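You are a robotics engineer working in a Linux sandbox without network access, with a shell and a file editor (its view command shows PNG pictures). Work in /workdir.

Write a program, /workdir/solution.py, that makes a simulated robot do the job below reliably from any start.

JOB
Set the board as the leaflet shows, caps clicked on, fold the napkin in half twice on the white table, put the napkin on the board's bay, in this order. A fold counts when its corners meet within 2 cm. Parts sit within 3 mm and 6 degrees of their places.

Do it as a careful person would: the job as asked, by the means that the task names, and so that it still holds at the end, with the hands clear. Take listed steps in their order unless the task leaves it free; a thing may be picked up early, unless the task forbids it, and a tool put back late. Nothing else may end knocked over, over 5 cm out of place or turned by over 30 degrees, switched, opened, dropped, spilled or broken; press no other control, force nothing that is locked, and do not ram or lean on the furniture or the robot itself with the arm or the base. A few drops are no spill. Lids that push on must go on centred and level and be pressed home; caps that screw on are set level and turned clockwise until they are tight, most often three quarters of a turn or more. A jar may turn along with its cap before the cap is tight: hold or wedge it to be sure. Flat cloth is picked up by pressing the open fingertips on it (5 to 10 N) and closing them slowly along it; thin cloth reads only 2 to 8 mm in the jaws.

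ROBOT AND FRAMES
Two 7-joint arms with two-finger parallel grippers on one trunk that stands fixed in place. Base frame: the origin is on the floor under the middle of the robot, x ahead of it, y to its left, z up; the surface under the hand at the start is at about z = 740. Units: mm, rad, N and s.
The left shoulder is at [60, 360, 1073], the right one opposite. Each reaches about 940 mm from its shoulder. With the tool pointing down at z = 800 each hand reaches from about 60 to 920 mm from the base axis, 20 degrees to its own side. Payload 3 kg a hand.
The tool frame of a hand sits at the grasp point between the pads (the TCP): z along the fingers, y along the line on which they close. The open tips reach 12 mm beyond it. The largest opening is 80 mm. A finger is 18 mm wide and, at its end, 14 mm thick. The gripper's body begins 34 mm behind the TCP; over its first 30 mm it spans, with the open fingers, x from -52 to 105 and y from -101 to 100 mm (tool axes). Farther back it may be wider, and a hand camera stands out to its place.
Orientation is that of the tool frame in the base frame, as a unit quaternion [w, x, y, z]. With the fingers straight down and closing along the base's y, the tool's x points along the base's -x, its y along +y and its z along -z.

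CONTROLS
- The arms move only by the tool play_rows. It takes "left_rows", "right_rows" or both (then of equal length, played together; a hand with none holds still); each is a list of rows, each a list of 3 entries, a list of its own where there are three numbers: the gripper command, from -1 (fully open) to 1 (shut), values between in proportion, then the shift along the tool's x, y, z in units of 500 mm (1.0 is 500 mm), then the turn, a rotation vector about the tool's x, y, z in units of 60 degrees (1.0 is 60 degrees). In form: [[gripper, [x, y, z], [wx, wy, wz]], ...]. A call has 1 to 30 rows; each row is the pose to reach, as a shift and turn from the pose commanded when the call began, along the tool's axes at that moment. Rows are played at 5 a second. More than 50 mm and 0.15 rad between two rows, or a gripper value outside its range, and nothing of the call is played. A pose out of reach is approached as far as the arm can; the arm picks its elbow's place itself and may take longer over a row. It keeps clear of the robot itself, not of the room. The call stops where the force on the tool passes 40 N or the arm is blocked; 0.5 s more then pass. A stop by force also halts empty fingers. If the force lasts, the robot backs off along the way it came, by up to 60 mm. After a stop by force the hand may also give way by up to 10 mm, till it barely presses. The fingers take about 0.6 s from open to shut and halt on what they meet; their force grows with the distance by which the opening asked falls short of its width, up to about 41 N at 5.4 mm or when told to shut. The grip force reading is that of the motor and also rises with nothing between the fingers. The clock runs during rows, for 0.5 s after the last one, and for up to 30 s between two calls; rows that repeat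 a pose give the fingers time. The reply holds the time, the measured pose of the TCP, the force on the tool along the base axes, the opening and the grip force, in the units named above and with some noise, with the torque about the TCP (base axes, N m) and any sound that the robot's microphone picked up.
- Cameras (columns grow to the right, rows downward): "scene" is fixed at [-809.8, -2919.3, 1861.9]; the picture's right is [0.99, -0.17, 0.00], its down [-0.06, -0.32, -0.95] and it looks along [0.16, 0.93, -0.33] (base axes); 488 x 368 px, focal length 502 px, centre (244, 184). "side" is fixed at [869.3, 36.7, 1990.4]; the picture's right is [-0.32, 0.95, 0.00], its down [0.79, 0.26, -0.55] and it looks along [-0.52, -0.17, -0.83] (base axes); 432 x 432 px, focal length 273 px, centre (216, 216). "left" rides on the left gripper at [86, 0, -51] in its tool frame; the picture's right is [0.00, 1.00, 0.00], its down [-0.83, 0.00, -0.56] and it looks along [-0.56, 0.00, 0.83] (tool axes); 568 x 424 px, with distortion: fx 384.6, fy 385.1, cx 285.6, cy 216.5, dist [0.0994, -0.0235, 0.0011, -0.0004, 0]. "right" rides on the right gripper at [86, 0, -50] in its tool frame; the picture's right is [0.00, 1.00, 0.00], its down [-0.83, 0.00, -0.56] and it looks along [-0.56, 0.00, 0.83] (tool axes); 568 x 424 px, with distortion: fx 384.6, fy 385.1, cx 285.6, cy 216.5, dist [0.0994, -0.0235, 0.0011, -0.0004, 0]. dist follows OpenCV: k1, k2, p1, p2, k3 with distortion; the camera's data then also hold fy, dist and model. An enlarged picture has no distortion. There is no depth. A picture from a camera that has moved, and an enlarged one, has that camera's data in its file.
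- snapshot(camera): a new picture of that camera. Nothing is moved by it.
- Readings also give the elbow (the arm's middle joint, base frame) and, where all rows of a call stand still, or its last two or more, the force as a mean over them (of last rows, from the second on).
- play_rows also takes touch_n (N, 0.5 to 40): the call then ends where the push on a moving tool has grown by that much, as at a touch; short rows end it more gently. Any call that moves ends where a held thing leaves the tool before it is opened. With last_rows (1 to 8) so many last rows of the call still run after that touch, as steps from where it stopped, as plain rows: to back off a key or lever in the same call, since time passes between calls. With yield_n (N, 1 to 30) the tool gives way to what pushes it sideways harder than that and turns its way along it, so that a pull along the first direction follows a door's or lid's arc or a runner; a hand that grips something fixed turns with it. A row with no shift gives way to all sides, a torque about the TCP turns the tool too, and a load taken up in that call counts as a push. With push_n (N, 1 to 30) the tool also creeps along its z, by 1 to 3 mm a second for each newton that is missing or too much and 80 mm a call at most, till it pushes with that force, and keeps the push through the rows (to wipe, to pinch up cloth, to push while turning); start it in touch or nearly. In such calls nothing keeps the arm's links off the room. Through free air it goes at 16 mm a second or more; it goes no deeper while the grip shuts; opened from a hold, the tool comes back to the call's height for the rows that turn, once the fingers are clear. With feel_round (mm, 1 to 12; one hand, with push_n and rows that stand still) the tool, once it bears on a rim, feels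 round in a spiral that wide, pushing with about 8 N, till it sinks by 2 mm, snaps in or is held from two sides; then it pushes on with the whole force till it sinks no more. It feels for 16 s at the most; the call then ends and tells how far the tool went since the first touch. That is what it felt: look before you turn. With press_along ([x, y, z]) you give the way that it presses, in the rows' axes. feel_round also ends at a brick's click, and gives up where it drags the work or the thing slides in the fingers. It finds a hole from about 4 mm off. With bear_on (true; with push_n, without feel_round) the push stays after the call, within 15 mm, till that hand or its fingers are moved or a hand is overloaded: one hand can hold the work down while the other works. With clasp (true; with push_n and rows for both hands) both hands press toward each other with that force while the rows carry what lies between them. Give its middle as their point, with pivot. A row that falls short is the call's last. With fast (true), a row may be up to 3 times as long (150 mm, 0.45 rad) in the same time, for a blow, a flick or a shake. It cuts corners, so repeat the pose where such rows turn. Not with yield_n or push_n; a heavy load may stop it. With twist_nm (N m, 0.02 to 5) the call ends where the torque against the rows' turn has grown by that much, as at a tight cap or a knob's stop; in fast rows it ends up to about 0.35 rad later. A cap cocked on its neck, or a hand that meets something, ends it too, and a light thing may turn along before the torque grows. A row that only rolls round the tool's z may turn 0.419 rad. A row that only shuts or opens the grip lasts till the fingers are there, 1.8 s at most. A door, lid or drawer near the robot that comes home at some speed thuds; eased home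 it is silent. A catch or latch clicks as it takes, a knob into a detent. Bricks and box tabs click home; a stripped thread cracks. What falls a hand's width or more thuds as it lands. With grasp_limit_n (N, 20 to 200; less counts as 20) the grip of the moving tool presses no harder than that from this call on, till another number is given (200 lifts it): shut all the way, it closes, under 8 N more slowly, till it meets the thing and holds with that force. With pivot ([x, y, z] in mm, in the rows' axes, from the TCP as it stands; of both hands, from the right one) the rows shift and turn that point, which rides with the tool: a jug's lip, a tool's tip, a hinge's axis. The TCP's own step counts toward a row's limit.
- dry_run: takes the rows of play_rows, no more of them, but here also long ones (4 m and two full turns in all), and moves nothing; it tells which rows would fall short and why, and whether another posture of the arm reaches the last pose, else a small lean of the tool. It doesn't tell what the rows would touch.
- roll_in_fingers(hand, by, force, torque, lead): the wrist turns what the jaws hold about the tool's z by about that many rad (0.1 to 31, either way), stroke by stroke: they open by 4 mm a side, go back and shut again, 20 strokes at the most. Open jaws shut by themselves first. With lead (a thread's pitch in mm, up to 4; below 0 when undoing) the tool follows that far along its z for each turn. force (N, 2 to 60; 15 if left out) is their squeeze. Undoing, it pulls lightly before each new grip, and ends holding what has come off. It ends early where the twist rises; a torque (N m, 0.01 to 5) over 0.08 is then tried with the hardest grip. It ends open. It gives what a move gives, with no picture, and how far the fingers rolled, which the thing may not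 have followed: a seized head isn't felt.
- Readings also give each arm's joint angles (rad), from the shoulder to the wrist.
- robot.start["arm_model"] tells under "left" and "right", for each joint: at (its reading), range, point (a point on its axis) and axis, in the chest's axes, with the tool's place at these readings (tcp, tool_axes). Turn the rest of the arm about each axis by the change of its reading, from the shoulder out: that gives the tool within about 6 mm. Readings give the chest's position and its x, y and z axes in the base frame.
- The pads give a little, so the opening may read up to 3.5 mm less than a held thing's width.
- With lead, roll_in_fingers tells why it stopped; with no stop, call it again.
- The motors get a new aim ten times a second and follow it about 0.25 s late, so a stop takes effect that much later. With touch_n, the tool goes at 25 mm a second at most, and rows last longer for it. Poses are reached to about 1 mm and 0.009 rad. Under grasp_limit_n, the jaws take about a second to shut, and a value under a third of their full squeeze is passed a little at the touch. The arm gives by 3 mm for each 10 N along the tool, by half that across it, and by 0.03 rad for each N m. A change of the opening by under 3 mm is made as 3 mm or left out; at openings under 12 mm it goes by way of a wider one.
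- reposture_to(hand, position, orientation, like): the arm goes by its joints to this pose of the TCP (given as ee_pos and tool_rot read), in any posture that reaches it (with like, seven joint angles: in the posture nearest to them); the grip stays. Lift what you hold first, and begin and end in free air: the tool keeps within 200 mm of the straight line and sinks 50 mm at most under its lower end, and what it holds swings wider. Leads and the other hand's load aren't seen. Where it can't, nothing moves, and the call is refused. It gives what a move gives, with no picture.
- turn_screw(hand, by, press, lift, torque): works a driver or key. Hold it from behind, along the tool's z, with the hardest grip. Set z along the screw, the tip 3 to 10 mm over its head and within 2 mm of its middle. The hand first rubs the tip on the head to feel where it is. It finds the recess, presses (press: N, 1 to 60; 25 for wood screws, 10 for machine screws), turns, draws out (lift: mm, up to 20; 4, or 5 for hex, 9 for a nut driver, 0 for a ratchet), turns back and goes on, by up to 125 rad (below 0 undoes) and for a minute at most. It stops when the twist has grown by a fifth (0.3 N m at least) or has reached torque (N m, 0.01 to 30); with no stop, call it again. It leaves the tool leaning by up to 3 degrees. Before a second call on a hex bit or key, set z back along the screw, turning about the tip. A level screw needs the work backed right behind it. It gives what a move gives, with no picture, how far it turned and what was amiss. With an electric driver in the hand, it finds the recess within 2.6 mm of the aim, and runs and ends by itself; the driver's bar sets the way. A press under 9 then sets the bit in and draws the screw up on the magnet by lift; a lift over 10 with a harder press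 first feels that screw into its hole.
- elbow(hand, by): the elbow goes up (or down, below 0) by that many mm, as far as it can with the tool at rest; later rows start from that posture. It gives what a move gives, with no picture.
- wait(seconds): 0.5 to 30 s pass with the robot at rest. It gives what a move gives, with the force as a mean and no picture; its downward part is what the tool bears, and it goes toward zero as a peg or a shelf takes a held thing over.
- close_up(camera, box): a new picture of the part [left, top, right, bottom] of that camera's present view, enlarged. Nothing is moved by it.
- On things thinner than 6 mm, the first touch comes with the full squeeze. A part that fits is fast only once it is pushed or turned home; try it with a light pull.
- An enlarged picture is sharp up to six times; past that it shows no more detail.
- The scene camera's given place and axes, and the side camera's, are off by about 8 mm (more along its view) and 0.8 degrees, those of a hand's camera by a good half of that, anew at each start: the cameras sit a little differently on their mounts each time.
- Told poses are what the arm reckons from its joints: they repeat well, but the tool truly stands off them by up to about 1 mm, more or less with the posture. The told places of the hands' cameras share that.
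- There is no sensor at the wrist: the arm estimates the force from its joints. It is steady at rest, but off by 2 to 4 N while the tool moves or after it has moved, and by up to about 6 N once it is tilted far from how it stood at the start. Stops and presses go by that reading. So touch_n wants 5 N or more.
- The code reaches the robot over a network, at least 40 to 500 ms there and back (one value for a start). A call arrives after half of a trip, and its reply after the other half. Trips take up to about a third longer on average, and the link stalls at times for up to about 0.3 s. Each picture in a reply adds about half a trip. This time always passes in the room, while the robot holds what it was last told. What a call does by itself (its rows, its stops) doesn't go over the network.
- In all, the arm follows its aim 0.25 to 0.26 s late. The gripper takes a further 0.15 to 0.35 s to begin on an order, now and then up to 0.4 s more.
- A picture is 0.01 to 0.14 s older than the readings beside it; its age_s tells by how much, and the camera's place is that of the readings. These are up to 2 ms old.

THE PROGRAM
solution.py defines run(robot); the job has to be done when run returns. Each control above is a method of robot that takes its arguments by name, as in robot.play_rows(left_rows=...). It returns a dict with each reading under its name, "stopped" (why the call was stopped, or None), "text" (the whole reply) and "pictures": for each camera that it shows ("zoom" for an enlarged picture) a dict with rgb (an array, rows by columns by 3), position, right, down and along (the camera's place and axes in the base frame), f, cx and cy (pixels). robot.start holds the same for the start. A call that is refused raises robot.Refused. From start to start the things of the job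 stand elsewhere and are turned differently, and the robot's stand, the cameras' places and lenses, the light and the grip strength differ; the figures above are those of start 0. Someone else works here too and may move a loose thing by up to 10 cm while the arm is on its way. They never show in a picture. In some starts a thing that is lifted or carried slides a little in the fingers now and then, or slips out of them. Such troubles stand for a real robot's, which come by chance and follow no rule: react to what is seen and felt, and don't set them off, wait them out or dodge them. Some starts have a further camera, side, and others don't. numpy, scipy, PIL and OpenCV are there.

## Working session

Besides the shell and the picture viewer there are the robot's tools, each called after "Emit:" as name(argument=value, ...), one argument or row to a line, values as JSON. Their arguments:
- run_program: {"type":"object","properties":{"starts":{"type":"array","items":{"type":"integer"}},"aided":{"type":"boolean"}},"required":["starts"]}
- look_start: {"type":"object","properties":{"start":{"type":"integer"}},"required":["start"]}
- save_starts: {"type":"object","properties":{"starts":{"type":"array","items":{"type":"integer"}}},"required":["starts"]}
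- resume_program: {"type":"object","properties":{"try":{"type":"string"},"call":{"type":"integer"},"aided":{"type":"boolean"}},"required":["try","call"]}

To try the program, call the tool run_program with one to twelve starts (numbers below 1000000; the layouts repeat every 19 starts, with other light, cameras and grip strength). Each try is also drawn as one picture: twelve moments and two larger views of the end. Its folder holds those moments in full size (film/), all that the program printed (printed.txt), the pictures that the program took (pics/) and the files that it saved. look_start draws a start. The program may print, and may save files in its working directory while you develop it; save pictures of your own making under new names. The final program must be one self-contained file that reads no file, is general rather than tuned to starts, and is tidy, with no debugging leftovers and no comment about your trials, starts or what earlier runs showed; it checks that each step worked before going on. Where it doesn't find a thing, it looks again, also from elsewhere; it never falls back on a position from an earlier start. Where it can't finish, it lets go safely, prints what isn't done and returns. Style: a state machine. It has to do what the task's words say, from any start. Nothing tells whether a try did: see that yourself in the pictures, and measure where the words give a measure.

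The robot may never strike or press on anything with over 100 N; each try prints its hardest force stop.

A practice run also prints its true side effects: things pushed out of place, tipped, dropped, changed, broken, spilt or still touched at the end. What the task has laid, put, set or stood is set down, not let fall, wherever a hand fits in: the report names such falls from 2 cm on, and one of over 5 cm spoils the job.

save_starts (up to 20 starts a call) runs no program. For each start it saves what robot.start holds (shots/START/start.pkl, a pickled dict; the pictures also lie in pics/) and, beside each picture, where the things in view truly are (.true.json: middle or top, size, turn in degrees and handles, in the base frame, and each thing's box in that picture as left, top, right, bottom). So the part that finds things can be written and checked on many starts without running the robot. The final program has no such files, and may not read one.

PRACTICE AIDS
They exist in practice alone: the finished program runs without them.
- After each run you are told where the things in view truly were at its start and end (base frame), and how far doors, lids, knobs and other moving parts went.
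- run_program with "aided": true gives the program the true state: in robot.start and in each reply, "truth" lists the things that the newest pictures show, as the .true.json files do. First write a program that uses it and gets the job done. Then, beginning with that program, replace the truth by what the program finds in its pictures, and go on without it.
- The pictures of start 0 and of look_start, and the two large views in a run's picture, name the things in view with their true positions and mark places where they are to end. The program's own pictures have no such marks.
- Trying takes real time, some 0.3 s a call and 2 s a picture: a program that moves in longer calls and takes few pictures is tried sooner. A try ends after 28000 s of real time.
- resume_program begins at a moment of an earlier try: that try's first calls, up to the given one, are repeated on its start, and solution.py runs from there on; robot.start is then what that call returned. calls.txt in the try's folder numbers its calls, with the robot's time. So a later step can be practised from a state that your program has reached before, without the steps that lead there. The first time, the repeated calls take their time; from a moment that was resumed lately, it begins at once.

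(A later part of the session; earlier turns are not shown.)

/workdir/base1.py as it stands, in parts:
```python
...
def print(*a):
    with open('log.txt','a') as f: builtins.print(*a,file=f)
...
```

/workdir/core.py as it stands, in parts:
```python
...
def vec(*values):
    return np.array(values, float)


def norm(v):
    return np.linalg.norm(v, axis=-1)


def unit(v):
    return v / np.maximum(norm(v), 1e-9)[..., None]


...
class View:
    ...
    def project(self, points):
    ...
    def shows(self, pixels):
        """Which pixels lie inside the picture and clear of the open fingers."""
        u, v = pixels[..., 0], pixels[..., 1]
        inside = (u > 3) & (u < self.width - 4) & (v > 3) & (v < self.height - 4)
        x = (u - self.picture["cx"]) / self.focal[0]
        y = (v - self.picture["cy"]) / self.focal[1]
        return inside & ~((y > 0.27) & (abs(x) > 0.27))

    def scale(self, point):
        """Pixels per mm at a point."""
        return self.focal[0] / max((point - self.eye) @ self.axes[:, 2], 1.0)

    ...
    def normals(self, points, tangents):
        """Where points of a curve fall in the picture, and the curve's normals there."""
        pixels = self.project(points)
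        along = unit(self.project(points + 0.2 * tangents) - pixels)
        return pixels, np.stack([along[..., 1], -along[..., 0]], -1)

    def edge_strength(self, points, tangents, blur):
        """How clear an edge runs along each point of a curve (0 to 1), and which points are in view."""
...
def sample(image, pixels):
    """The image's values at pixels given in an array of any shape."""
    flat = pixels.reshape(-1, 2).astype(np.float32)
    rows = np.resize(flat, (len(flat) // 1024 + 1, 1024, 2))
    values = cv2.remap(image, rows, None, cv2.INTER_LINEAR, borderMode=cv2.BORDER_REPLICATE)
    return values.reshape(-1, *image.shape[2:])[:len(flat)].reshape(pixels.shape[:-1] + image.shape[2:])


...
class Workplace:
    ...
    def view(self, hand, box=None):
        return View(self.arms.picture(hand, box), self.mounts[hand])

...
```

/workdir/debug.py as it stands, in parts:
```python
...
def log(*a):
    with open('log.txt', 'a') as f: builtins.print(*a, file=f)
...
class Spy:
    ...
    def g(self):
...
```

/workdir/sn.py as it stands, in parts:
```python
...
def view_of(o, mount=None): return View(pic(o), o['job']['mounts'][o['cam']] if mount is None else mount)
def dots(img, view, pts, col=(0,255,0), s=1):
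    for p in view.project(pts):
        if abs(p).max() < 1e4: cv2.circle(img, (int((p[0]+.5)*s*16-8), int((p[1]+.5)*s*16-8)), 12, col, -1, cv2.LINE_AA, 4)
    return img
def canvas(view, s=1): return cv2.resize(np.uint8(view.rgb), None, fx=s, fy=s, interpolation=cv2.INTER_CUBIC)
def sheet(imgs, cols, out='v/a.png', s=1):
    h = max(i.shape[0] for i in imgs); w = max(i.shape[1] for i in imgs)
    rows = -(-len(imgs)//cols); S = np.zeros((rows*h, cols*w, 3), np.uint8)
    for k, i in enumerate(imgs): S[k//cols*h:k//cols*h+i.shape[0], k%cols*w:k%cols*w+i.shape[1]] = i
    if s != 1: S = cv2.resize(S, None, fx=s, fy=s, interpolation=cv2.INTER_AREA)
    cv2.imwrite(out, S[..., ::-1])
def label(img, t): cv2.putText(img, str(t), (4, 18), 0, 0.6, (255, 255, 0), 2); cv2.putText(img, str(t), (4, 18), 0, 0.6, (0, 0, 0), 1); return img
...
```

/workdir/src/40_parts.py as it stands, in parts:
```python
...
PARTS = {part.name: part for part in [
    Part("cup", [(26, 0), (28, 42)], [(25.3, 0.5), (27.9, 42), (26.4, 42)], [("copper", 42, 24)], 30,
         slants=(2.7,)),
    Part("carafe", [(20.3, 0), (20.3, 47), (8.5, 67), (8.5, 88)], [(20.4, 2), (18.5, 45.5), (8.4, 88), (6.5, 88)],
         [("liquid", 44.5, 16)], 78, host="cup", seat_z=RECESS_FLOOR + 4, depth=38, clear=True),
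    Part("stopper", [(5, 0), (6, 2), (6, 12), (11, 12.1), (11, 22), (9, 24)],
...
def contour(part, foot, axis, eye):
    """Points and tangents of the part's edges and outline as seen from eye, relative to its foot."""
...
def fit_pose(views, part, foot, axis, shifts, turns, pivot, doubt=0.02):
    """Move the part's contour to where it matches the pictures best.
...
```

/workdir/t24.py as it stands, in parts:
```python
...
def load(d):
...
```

```bash
cd /workdir; cat > t28.py <<'E'
from sn import *
D=sum((pickle.load(open(f,'rb')) for f in glob.glob('v/c?.pkl')),[])
def strengths(view,part,foot,axis,blur=0.3):
    points,tangents=contour(part,foot,axis,view.eye)
    s,seen=view.edge_strength(foot+points,tangents,blur*view.scale(foot+axis*part.height/2))
    return s,seen
def geo(view,part,foot,axis,n=16,eps=0.02):
    s,seen=strengths(view,part,foot,axis)
    if seen.mean()<0.5: return 0
    return np.exp(np.mean([np.log(c.mean()+eps) for c in np.array_split(s[seen],n)]))-eps
def low(view,part,foot,axis,n=16):
    s,seen=strengths(view,part,foot,axis)
    if seen.mean()<0.5: return 0
    return np.mean(sorted(c.mean() for c in np.array_split(s[seen],n))[:n*2//3])
R={}
for e in D:
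    O=[pickle.load(open(f"{e['d']}/snap{k:03d}.pkl",'rb')) for k in (e['n'],e['n']+1)]; V=[view_of(o) for o in O]; part=PARTS[e['name']]
    C=list(e['found']); t=e['truth']
    if e['d'].endswith('843') and e['n']==49: C.append((0.17,vec(759.8,196.2,769)-56*unit(vec(.9,-.42,0)),unit(vec(.9,-.42,0))))
    for s,foot,axis in C:
        mid=foot+axis*part.height/2
        true=bool(t and norm(mid-vec(*t['centre']))<5 and abs(np.degrees(np.arccos(np.clip(axis[2],-1,1)))-t.get('tilt',0))<15)
        near=bool(t and norm(mid-vec(*t['centre']))<part.height/2+10)
        if near and not true: continue
        if true and s==0.17: foot,axis,_=fit_pose(V,part,foot,axis,np.eye(3)*2,np.linalg.svd(axis[None])[2][1:]*3,mid,0.004)
        R.setdefault((e['name'],true),[]).append((s,np.mean([geo(v,part,foot,axis) for v in V]),np.mean([geo(v,part,foot,axis,28) for v in V]),np.mean([low(v,part,foot,axis,24) for v in V]),e['d'][5:8]+':'+e['d'][-3:]+':%d'%e['n']))
for (name,true),L in sorted(R.items()):
    print(name,true,len(L))
    for k in range(4):
        S=sorted(L,key=lambda r:r[k],reverse=not true)[:4]; print('    ',['old','geo16','geo28','low'][k],' '.join('%.2f(%s)'%(r[k],r[4]) for r in S))
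E
python t28.py
```

```text
atomiser False 107
     old 0.49(043:852:49) 0.23(041:775:26) 0.20(041:775:26) 0.16(043:852:49)
     geo16 0.41(043:852:49) 0.28(041:775:26) 0.25(043:852:65) 0.24(041:775:26)
     geo28 0.36(043:852:49) 0.26(041:775:26) 0.23(043:852:65) 0.21(041:775:26)
     low 0.34(043:852:49) 0.22(041:775:26) 0.20(043:852:65) 0.18(041:775:26)
atomiser True 2
     old 0.49(041:763:81) 0.60(041:763:79)
     geo16 0.45(041:763:79) 0.49(041:763:81)
     geo28 0.44(041:763:79) 0.48(041:763:81)
     low 0.39(041:763:79) 0.43(041:763:81)
cap False 9
     old 0.35(037:653:83) 0.30(037:653:83) 0.30(037:653:83) 0.28(037:653:83)
     geo16 0.29(037:653:83) 0.29(037:653:83) 0.28(037:653:83) 0.26(037:653:83)
     geo28 0.27(037:653:83) 0.26(037:653:83) 0.25(037:653:83) 0.25(037:653:83)
     low 0.26(037:653:83) 0.24(037:653:83) 0.23(037:653:83) 0.23(037:653:83)
cap True 47
     old 0.14(039:708:40) 0.15(040:765:63) 0.15(037:653:49) 0.16(043:841:56)
     geo16 0.09(043:841:56) 0.10(040:765:63) 0.11(039:708:40) 0.11(040:765:63)
     geo28 0.07(043:841:56) 0.09(040:765:63) 0.10(039:708:40) 0.10(040:765:63)
     low 0.05(043:841:56) 0.07(039:708:40) 0.07(040:765:63) 0.08(037:653:49)
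carafe True 5
     old 0.10(043:839:37) 0.20(043:839:37) 0.25(043:839:35) 0.36(041:763:42)
     geo16 0.12(043:839:37) 0.14(043:839:37) 0.24(043:839:35) 0.31(041:763:42)
     geo28 0.10(043:839:37) 0.14(043:839:37) 0.23(043:839:35) 0.30(041:763:42)
     low 0.07(043:839:37) 0.11(043:839:37) 0.19(043:839:35) 0.27(041:763:42)
cup False 18
     old 0.23(040:763:47) 0.17(040:763:42) 0.16(040:763:42) 0.16(040:763:47)
     geo16 0.19(040:763:47) 0.16(040:763:47) 0.15(040:763:42) 0.15(040:763:42)
     geo28 0.17(040:763:47) 0.15(040:763:47) 0.13(040:763:42) 0.13(040:763:42)
     low 0.14(040:763:47) 0.12(040:763:47) 0.11(040:763:42) 0.10(040:763:42)
cup True 6
     old 0.15(040:763:42) 0.24(040:763:42) 0.31(040:763:35) 0.32(040:763:37)
     geo16 0.14(040:763:42) 0.14(040:763:42) 0.33(040:763:42) 0.40(040:763:35)
     geo28 0.12(040:763:42) 0.13(040:763:42) 0.33(040:763:42) 0.39(040:763:35)
     low 0.10(040:763:42) 0.10(040:763:42) 0.28(040:763:42) 0.35(040:763:35)
dish False 12
     old 0.21(037:653:38) 0.18(041:772:47) 0.16(041:772:47) 0.15(040:770:44)
     geo16 0.16(041:772:47) 0.13(041:772:47) 0.12(037:662:48) 0.12(037:653:38)
     geo28 0.14(041:772:47) 0.11(041:772:47) 0.11(037:662:48) 0.10(037:653:38)
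     low 0.19(041:772:47) 0.11(041:772:47) 0.08(037:662:48) 0.07(037:653:38)
dish True 6
     old 0.56(040:770:46) 0.60(041:772:49) 0.74(037:662:48) 0.74(041:772:47)
     geo16 0.53(040:770:46) 0.59(041:772:49) 0.71(037:662:48) 0.73(041:772:47)
     geo28 0.46(040:770:46) 0.55(041:772:49) 0.71(037:662:48) 0.74(041:772:47)
     low 0.48(040:770:46) 0.52(041:772:49) 0.68(037:662:48) 0.71(041:772:47)
glass False 347
     old 0.31(040:773:67) 0.29(043:843:51) 0.26(040:773:63) 0.24(041:760:68)
     geo16 0.47(040:773:63) 0.44(043:843:49) 0.39(043:843:71) 0.38(043:843:51)
     geo28 0.45(040:773:63) 0.41(043:843:49) 0.37(043:843:71) 0.36(043:843:51)
     low 0.56(040:773:63) 0.45(043:843:71) 0.45(043:843:49) 0.42(040:773:67)
glass True 4
     old 0.17(043:843:49) 0.25(041:760:61) 0.46(040:773:53) 0.51(040:773:51)
     geo16 0.18(043:843:49) 0.29(040:773:53) 0.32(040:773:51) 0.35(041:760:61)
     geo28 0.18(043:843:49) 0.26(040:773:53) 0.30(040:773:51) 0.33(041:760:61)
     low 0.14(043:843:49) 0.26(040:773:53) 0.29(041:760:61) 0.32(040:773:51)
stopper False 268
     old 0.25(040:769:39) 0.24(040:775:39) 0.24(037:649:47) 0.24(037:655:36)
     geo16 0.28(040:769:48) 0.27(040:769:48) 0.27(040:769:48) 0.26(040:769:48)
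     geo28 0.25(040:769:48) 0.23(040:769:48) 0.22(040:769:48) 0.22(040:769:48)
     low 0.27(040:769:48) 0.26(040:769:48) 0.25(040:769:48) 0.25(040:769:48)
stopper True 46
     old 0.16(040:775:37) 0.17(040:769:37) 0.17(040:769:43) 0.18(040:775:51)
     geo16 0.10(040:769:37) 0.12(040:773:40) 0.13(040:775:51) 0.14(040:775:37)
     geo28 0.09(040:769:37) 0.11(040:773:40) 0.12(040:775:51) 0.12(040:775:37)
     low 0.06(040:769:37) 0.08(040:773:40) 0.09(040:775:51) 0.10(040:775:51)
```

```bash
cd /workdir; cat > t29.py <<'E'
from sn import *
D=sum((pickle.load(open(f,'rb')) for f in glob.glob('v/c?.pkl')),[])
ims=[]
for key in sys.argv[1:]:
    r,n=key.split(':'); e=[e for e in D if e['d'].endswith(r) and e['n']==int(n)][0]; part=PARTS[e['name']]
    s,foot,axis=e['found'][0]
    for k in (0,1):
        v=view_of(pickle.load(open(f"{e['d']}/snap{e['n']+k:03d}.pkl",'rb'))); im=canvas(v,2)
        pts,tg=contour(part,foot,axis,v.eye); dots(im,v,foot+pts,s=2)
        p=np.int32(v.project(foot+axis*part.height/2)*2); im=cv2.copyMakeBorder(im,170,170,170,170,0)[p[1]:p[1]+340,p[0]:p[0]+340]; ims.append(label(im.copy(),key+' %.2f'%s))
sheet(ims,4)
E
python t29.py 843:49 843:51 773:63 760:49
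```

```text
Traceback (most recent call last):
  File "/workdir/t29.py", line 10, in <module>
    p=np.int32(v.project(foot+axis*part.height/2)*2); im=cv2.copyMakeBorder(im,170,170,170,170,0)[p[1]:p[1]+340,p[0]:p[0]+340]; ims.append(label(im.copy(),key+' %.2f'%s))
                                                                                                                                           ~~~~~^^^^^^^^^^^^^^^^^^^^^^^^^
  File "/workdir/sn.py", line 21, in label
    def label(img, t): cv2.putText(img, str(t), (4, 18), 0, 0.6, (255, 255, 0), 2); cv2.putText(img, str(t), (4, 18), 0, 0.6, (0, 0, 0), 1); return img
                       ~~~~~~~~~~~^^^^^^^^^^^^^^^^^^^^^^^^^^^^^^^^^^^^^^^^^^^^^^^^
cv2.error: OpenCV(4.12.0) :-1: error: (-5:Bad argument) in function 'putText'
> Overload resolution failed:
>  - Layout of the output array img is incompatible with cv::Mat
>  - Expected Ptr<cv::UMat> for argument 'img'
```

View /workdir/v/a.png

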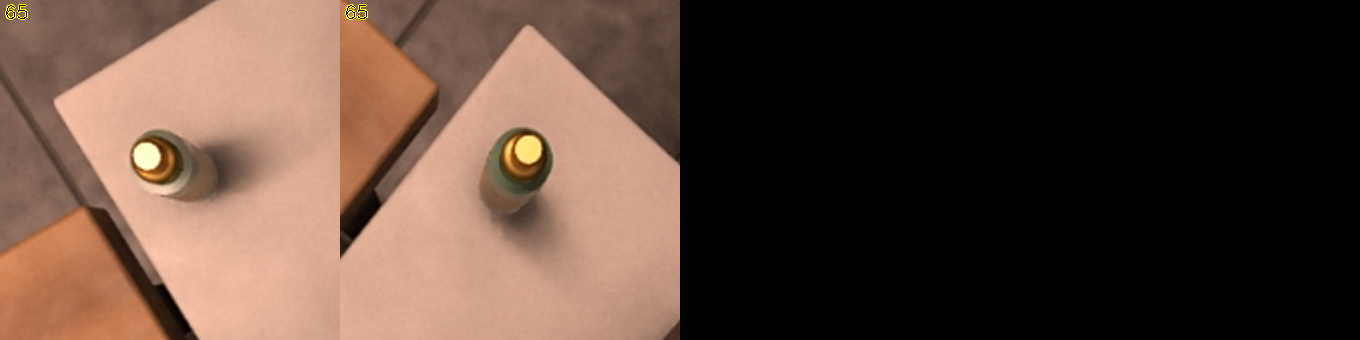

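```bash
cd /workdir; python - <<'E'
s=open('t28.py').read()
s=s.replace("    if seen.mean()<0.5: return 0\n    return np.exp(np.mean([np.log(c.mean()+eps) for c in np.array_split(s[seen],n)]))-eps","""    points,tangents=contour(part,foot,axis,view.eye)
    px=view.project(foot+points); w=norm(view.project(foot+points+0.2*tangents)-px)
    if n==16: return np.exp(np.mean([np.log(c.mean()+eps) for c in np.array_split(s,n)]))-eps
    cells=np.unique(np.round((px-px.mean(0))/(0.3*np.hypot(part.height,2*part.radius)/1.5*view.scale(foot))),axis=0,return_inverse=True)[1].ravel()
    cnt=np.bincount(cells); m=np.bincount(cells,s)/cnt; ww=np.minimum(cnt,6)
    return np.exp(np.average(np.log(m+eps),weights=ww))-eps""").replace("np.array_split(s[seen],n))[:n*2//3]","np.array_split(s,n))[:n*2//3]").replace("'geo28'","'cells'")
s=s.replace("        if near and not true: continue\n","        if near and not true: continue\n        if true and s<max(c[0] for c in C if norm(c[1]+c[2]*part.height/2-mid)<5): continue\n")
open('t28.py','w').write(s)
E
python t28.py
```

```text
atomiser False 107
     old 0.49(043:852:49) 0.23(041:775:26) 0.20(041:775:26) 0.16(043:852:49)
     geo16 0.41(043:852:49) 0.28(041:775:26) 0.24(041:775:26) 0.16(043:852:65)
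     cells 0.44(043:852:49) 0.26(041:775:26) 0.25(041:775:26) 0.16(043:852:65)
     low 0.34(043:852:49) 0.22(041:775:26) 0.18(041:775:26) 0.12(043:852:65)
atomiser True 2
     old 0.49(041:763:81) 0.60(041:763:79)
     geo16 0.45(041:763:79) 0.49(041:763:81)
     cells 0.47(041:763:79) 0.52(041:763:81)
     low 0.39(041:763:79) 0.43(041:763:81)
cap False 9
     old 0.35(037:653:83) 0.30(037:653:83) 0.30(037:653:83) 0.28(037:653:83)
     geo16 0.23(037:653:83) 0.22(037:653:83) 0.22(037:653:83) 0.21(037:653:83)
     cells 0.20(037:653:83) 0.19(037:653:83) 0.18(037:653:83) 0.17(037:653:83)
     low 0.22(037:653:83) 0.17(037:653:83) 0.17(037:653:83) 0.17(037:653:83)
cap True 12
     old 0.32(039:708:40) 0.34(037:653:83) 0.36(040:765:63) 0.39(037:653:49)
     geo16 0.31(040:765:63) 0.31(039:708:40) 0.38(041:761:62) 0.41(043:841:56)
     cells 0.30(039:708:40) 0.32(040:765:63) 0.38(041:761:62) 0.40(043:841:56)
     low 0.27(040:765:63) 0.27(039:708:40) 0.33(041:761:62) 0.34(043:841:56)
carafe True 4
     old 0.20(043:839:37) 0.25(043:839:35) 0.36(041:763:42) 0.42(041:763:44)
     geo16 0.12(043:839:37) 0.24(043:839:35) 0.26(041:763:44) 0.31(041:763:42)
     cells 0.13(043:839:37) 0.24(041:763:44) 0.27(043:839:35) 0.35(041:763:42)
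     low 0.07(043:839:37) 0.19(043:839:35) 0.21(041:763:44) 0.27(041:763:42)
cup False 18
     old 0.23(040:763:47) 0.17(040:763:42) 0.16(040:763:42) 0.16(040:763:47)
     geo16 0.19(040:763:47) 0.16(040:763:47) 0.15(040:763:42) 0.15(040:763:42)
     cells 0.17(040:763:47) 0.15(040:763:47) 0.14(040:763:42) 0.13(040:763:42)
     low 0.14(040:763:47) 0.12(040:763:47) 0.11(040:763:42) 0.10(040:763:42)
cup True 4
     old 0.31(040:763:35) 0.32(040:763:37) 0.35(040:763:42) 0.50(040:763:47)
     geo16 0.33(040:763:42) 0.40(040:763:35) 0.44(040:763:37) 0.47(040:763:47)
     cells 0.32(040:763:42) 0.42(040:763:35) 0.45(040:763:37) 0.48(040:763:47)
     low 0.28(040:763:42) 0.35(040:763:35) 0.38(040:763:37) 0.39(040:763:47)
dish False 12
     old 0.21(037:653:38) 0.18(041:772:47) 0.16(041:772:47) 0.15(040:770:44)
     geo16 0.16(041:772:47) 0.13(041:772:47) 0.12(037:662:48) 0.12(037:653:38)
     cells 0.17(041:772:47) 0.11(037:653:38) 0.11(040:770:44) 0.11(041:772:47)
     low 0.19(041:772:47) 0.11(041:772:47) 0.08(037:662:48) 0.07(037:653:38)
dish True 6
     old 0.56(040:770:46) 0.60(041:772:49) 0.74(037:662:48) 0.74(041:772:47)
     geo16 0.53(040:770:46) 0.59(041:772:49) 0.71(037:662:48) 0.73(041:772:47)
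     cells 0.55(040:770:46) 0.61(041:772:49) 0.72(037:662:48) 0.74(041:772:47)
     low 0.48(040:770:46) 0.52(041:772:49) 0.68(037:662:48) 0.71(041:772:47)
glass False 347
     old 0.31(040:773:67) 0.29(043:843:51) 0.26(040:773:63) 0.24(041:760:68)
     geo16 0.22(041:760:51) 0.19(040:773:67) 0.19(040:773:67) 0.18(043:843:71)
     cells 0.14(041:760:66) 0.14(041:760:49) 0.14(043:843:83) 0.13(041:760:51)
     low 0.25(040:773:67) 0.24(041:760:51) 0.21(040:773:59) 0.21(043:843:81)
glass True 4
     old 0.17(043:843:49) 0.25(041:760:61) 0.46(040:773:53) 0.51(040:773:51)
     geo16 0.18(043:843:49) 0.29(040:773:53) 0.32(040:773:51) 0.35(041:760:61)
     cells 0.18(043:843:49) 0.27(040:773:53) 0.33(041:760:61) 0.39(040:773:51)
     low 0.14(043:843:49) 0.26(040:773:53) 0.29(041:760:61) 0.32(040:773:51)
stopper False 268
     old 0.25(040:769:39) 0.24(040:775:39) 0.24(037:649:47) 0.24(037:655:36)
     geo16 0.28(040:769:48) 0.27(040:769:48) 0.27(040:769:48) 0.26(040:769:48)
     cells 0.27(040:769:48) 0.26(040:769:48) 0.26(040:769:48) 0.25(040:769:48)
     low 0.27(040:769:48) 0.26(040:769:48) 0.25(040:769:48) 0.25(040:769:48)
stopper True 21
     old 0.20(037:649:50) 0.26(040:775:39) 0.27(040:775:51) 0.28(040:769:43)
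     geo16 0.19(037:649:50) 0.24(040:775:51) 0.25(040:775:39) 0.28(041:768:31)
     cells 0.19(037:649:50) 0.21(040:775:51) 0.26(040:775:39) 0.27(043:844:27)
     low 0.16(037:649:50) 0.19(040:775:51) 0.20(040:775:39) 0.23(041:768:31)
```

```bash
cd /workdir; cat > t28.py <<'E'
from sn import *
D=sum((pickle.load(open(f,'rb')) for f in glob.glob('v/c?.pkl')),[])
def strengths(view,part,foot,axis,k,e,size):
    points,tangents=contour(part,foot,axis,view.eye); sc=view.scale(foot+axis*part.height/2)
    blur=round(max(0.8,0.3*sc),1); key=('n',blur,size)
    if key not in view.slopes:
        soft=cv2.GaussianBlur(np.log(view.rgb+30),(0,0),blur); g=[cv2.Sobel(soft,cv2.CV_32F,*d,scale=blur/8) for d in((1,0),(0,1))]
        mag=np.sqrt((g[0]**2+g[1]**2).sum(2)); view.slopes[key]=g+[np.exp(cv2.GaussianBlur(np.log(mag+1e-3),(0,0),size*blur))]
    px,nm=view.normals(foot+points,tangents); du,dv,loc=(sample(s,px) for s in view.slopes[key])
    clear=np.maximum(norm(du*nm[...,:1]+dv*nm[...,1:])-norm(du*nm[...,1:]-dv*nm[...,:1]),0)
    return view.shows(px)*clear/(clear+k*loc+e),px,sc
def cells(view,part,foot,axis,k,e,size,eps=0.02):
    s,px,sc=strengths(view,part,foot,axis,k,e,size)
    c=np.unique(np.round((px-px.mean(0))/(0.2*np.hypot(part.height,2*part.radius)*sc)),axis=0,return_inverse=True)[1].ravel()
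    cnt=np.bincount(c); m=np.bincount(c,s)/cnt
    return np.exp(np.average(np.log(m+eps),weights=np.minimum(cnt,6)))-eps
K={'plain':(0,.1,8),'k2':(2,.01,8),'k4':(4,.005,8),'k4e':(4,.02,8),'k4s':(4,.01,4),'k4l':(4,.01,16)}
R={}
for e in D:
    O=[pickle.load(open(f"{e['d']}/snap{k:03d}.pkl",'rb')) for k in (e['n'],e['n']+1)]; V=[view_of(o) for o in O]; part=PARTS[e['name']]
    C=list(e['found']); t=e['truth']
    if e['d'].endswith('843') and e['n']==49: C.append((0.17,vec(759.8,196.2,769)-56*unit(vec(.9,-.42,0)),unit(vec(.9,-.42,0))))
    for s,foot,axis in C:
        mid=foot+axis*part.height/2
        true=bool(t and norm(mid-vec(*t['centre']))<5 and abs(np.degrees(np.arccos(np.clip(axis[2],-1,1)))-t.get('tilt',0))<15)
        near=bool(t and norm(mid-vec(*t['centre']))<part.height/2+10)
        if near and not true: continue
        if true and s<max(c[0] for c in C if norm(c[1]+c[2]*part.height/2-mid)<5): continue
        if true and s==0.17: foot,axis,_=fit_pose(V,part,foot,axis,np.eye(3)*2,np.linalg.svd(axis[None])[2][1:]*3,mid,0.004)
        R.setdefault((e['name'],true),[]).append((s,*[np.mean([cells(v,part,foot,axis,*k) for v in V]) for k in K.values()],e['d'][5:8]+':'+e['d'][-3:]+':%d'%e['n']))
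for name in PARTS:
    print(name)
    for k,kn in enumerate(['old',*K]):
        T=sorted(r[k] for r in R.get((name,True),[]))[:5]; F=sorted((r[k] for r in R.get((name,False),[])),reverse=True)[:5]
        print('    %-6s'%kn,'T',' '.join('%.2f'%x for x in T),' F',' '.join('%.2f'%x for x in F))
E
python t28.py
```

```text
cup
    old    T 0.31 0.32 0.35 0.50  F 0.23 0.17 0.16 0.16 0.16
    plain  T 0.33 0.41 0.46 0.48  F 0.16 0.15 0.14 0.12 0.11
    k2     T 0.35 0.46 0.46 0.50  F 0.16 0.15 0.15 0.13 0.12
    k4     T 0.24 0.33 0.34 0.37  F 0.11 0.11 0.10 0.09 0.08
    k4e    T 0.22 0.31 0.33 0.35  F 0.11 0.10 0.09 0.09 0.08
    k4s    T 0.20 0.27 0.27 0.28  F 0.09 0.09 0.09 0.08 0.07
    k4l    T 0.26 0.37 0.39 0.42  F 0.12 0.11 0.11 0.10 0.09
carafe
    old    T 0.20 0.25 0.36 0.42  F 
    plain  T 0.12 0.22 0.27 0.32  F 
    k2     T 0.15 0.25 0.31 0.38  F 
    k4     T 0.10 0.19 0.22 0.28  F 
    k4e    T 0.10 0.18 0.21 0.26  F 
    k4s    T 0.08 0.14 0.17 0.21  F 
    k4l    T 0.12 0.22 0.26 0.33  F 
stopper
    old    T 0.20 0.26 0.27 0.28 0.30  F 0.25 0.24 0.24 0.24 0.24
    plain  T 0.19 0.21 0.26 0.28 0.29  F 0.27 0.26 0.26 0.25 0.24
    k2     T 0.17 0.21 0.26 0.26 0.29  F 0.26 0.26 0.26 0.25 0.24
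    k4     T 0.12 0.14 0.17 0.17 0.19  F 0.19 0.19 0.19 0.19 0.17
    k4e    T 0.11 0.13 0.16 0.16 0.18  F 0.18 0.18 0.18 0.18 0.17
    k4s    T 0.10 0.11 0.14 0.15 0.16  F 0.15 0.15 0.15 0.15 0.14
    k4l    T 0.14 0.17 0.20 0.21 0.22  F 0.22 0.22 0.22 0.21 0.20
glass
    old    T 0.17 0.25 0.46 0.51  F 0.31 0.29 0.26 0.24 0.24
    plain  T 0.18 0.27 0.33 0.35  F 0.16 0.14 0.13 0.13 0.13
    k2     T 0.31 0.33 0.37 0.42  F 0.18 0.18 0.17 0.16 0.16
    k4     T 0.23 0.23 0.30 0.33  F 0.13 0.13 0.13 0.12 0.12
    k4e    T 0.20 0.22 0.27 0.31  F 0.12 0.12 0.11 0.11 0.11
    k4s    T 0.18 0.19 0.22 0.24  F 0.11 0.10 0.10 0.10 0.10
    k4l    T 0.25 0.26 0.32 0.38  F 0.14 0.14 0.14 0.13 0.13
dish
    old    T 0.56 0.60 0.74 0.74 0.76  F 0.21 0.18 0.16 0.15 0.14
    plain  T 0.55 0.61 0.72 0.74 0.76  F 0.17 0.11 0.11 0.11 0.11
    k2     T 0.52 0.59 0.61 0.65 0.66  F 0.18 0.12 0.12 0.11 0.11
    k4     T 0.41 0.46 0.47 0.50 0.51  F 0.14 0.09 0.08 0.08 0.08
    k4e    T 0.40 0.45 0.46 0.49 0.50  F 0.13 0.08 0.08 0.08 0.07
    k4s    T 0.33 0.36 0.38 0.39 0.42  F 0.11 0.08 0.07 0.07 0.07
    k4l    T 0.46 0.51 0.56 0.58 0.62  F 0.16 0.09 0.09 0.09 0.08
atomiser
    old    T 0.49 0.60  F 0.49 0.23 0.20 0.16 0.16
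    plain  T 0.46 0.53  F 0.49 0.28 0.24 0.16 0.16
    k2     T 0.37 0.49  F 0.49 0.18 0.17 0.17 0.17
    k4     T 0.25 0.36  F 0.37 0.13 0.13 0.13 0.12
    k4e    T 0.24 0.35  F 0.36 0.12 0.12 0.12 0.11
    k4s    T 0.18 0.28  F 0.26 0.10 0.10 0.10 0.10
    k4l    T 0.36 0.44  F 0.44 0.15 0.14 0.14 0.13
cap
    old    T 0.32 0.34 0.36 0.39 0.39  F 0.35 0.30 0.30 0.28 0.28
    plain  T 0.30 0.32 0.38 0.40 0.42  F 0.20 0.18 0.18 0.17 0.16
    k2     T 0.27 0.30 0.34 0.36 0.38  F 0.16 0.14 0.14 0.13 0.13
    k4     T 0.18 0.20 0.23 0.25 0.27  F 0.11 0.10 0.10 0.09 0.09
    k4e    T 0.17 0.20 0.22 0.24 0.26  F 0.11 0.10 0.09 0.09 0.08
    k4s    T 0.16 0.17 0.19 0.20 0.20  F 0.09 0.09 0.09 0.08 0.08
    k4l    T 0.20 0.24 0.27 0.33 0.34  F 0.14 0.12 0.11 0.11 0.10
```

```bash
cd /workdir; sed -i 's/p=np.int32(v.project(foot+axis\*part.height\/2)\*2);/p=np.clip(np.int32(v.project(foot+axis*part.height\/2)*2),0,(1136,848));/' t29.py; python t29.py 839:35 839:37 769:48 649:50
```

```text
(no output)
```

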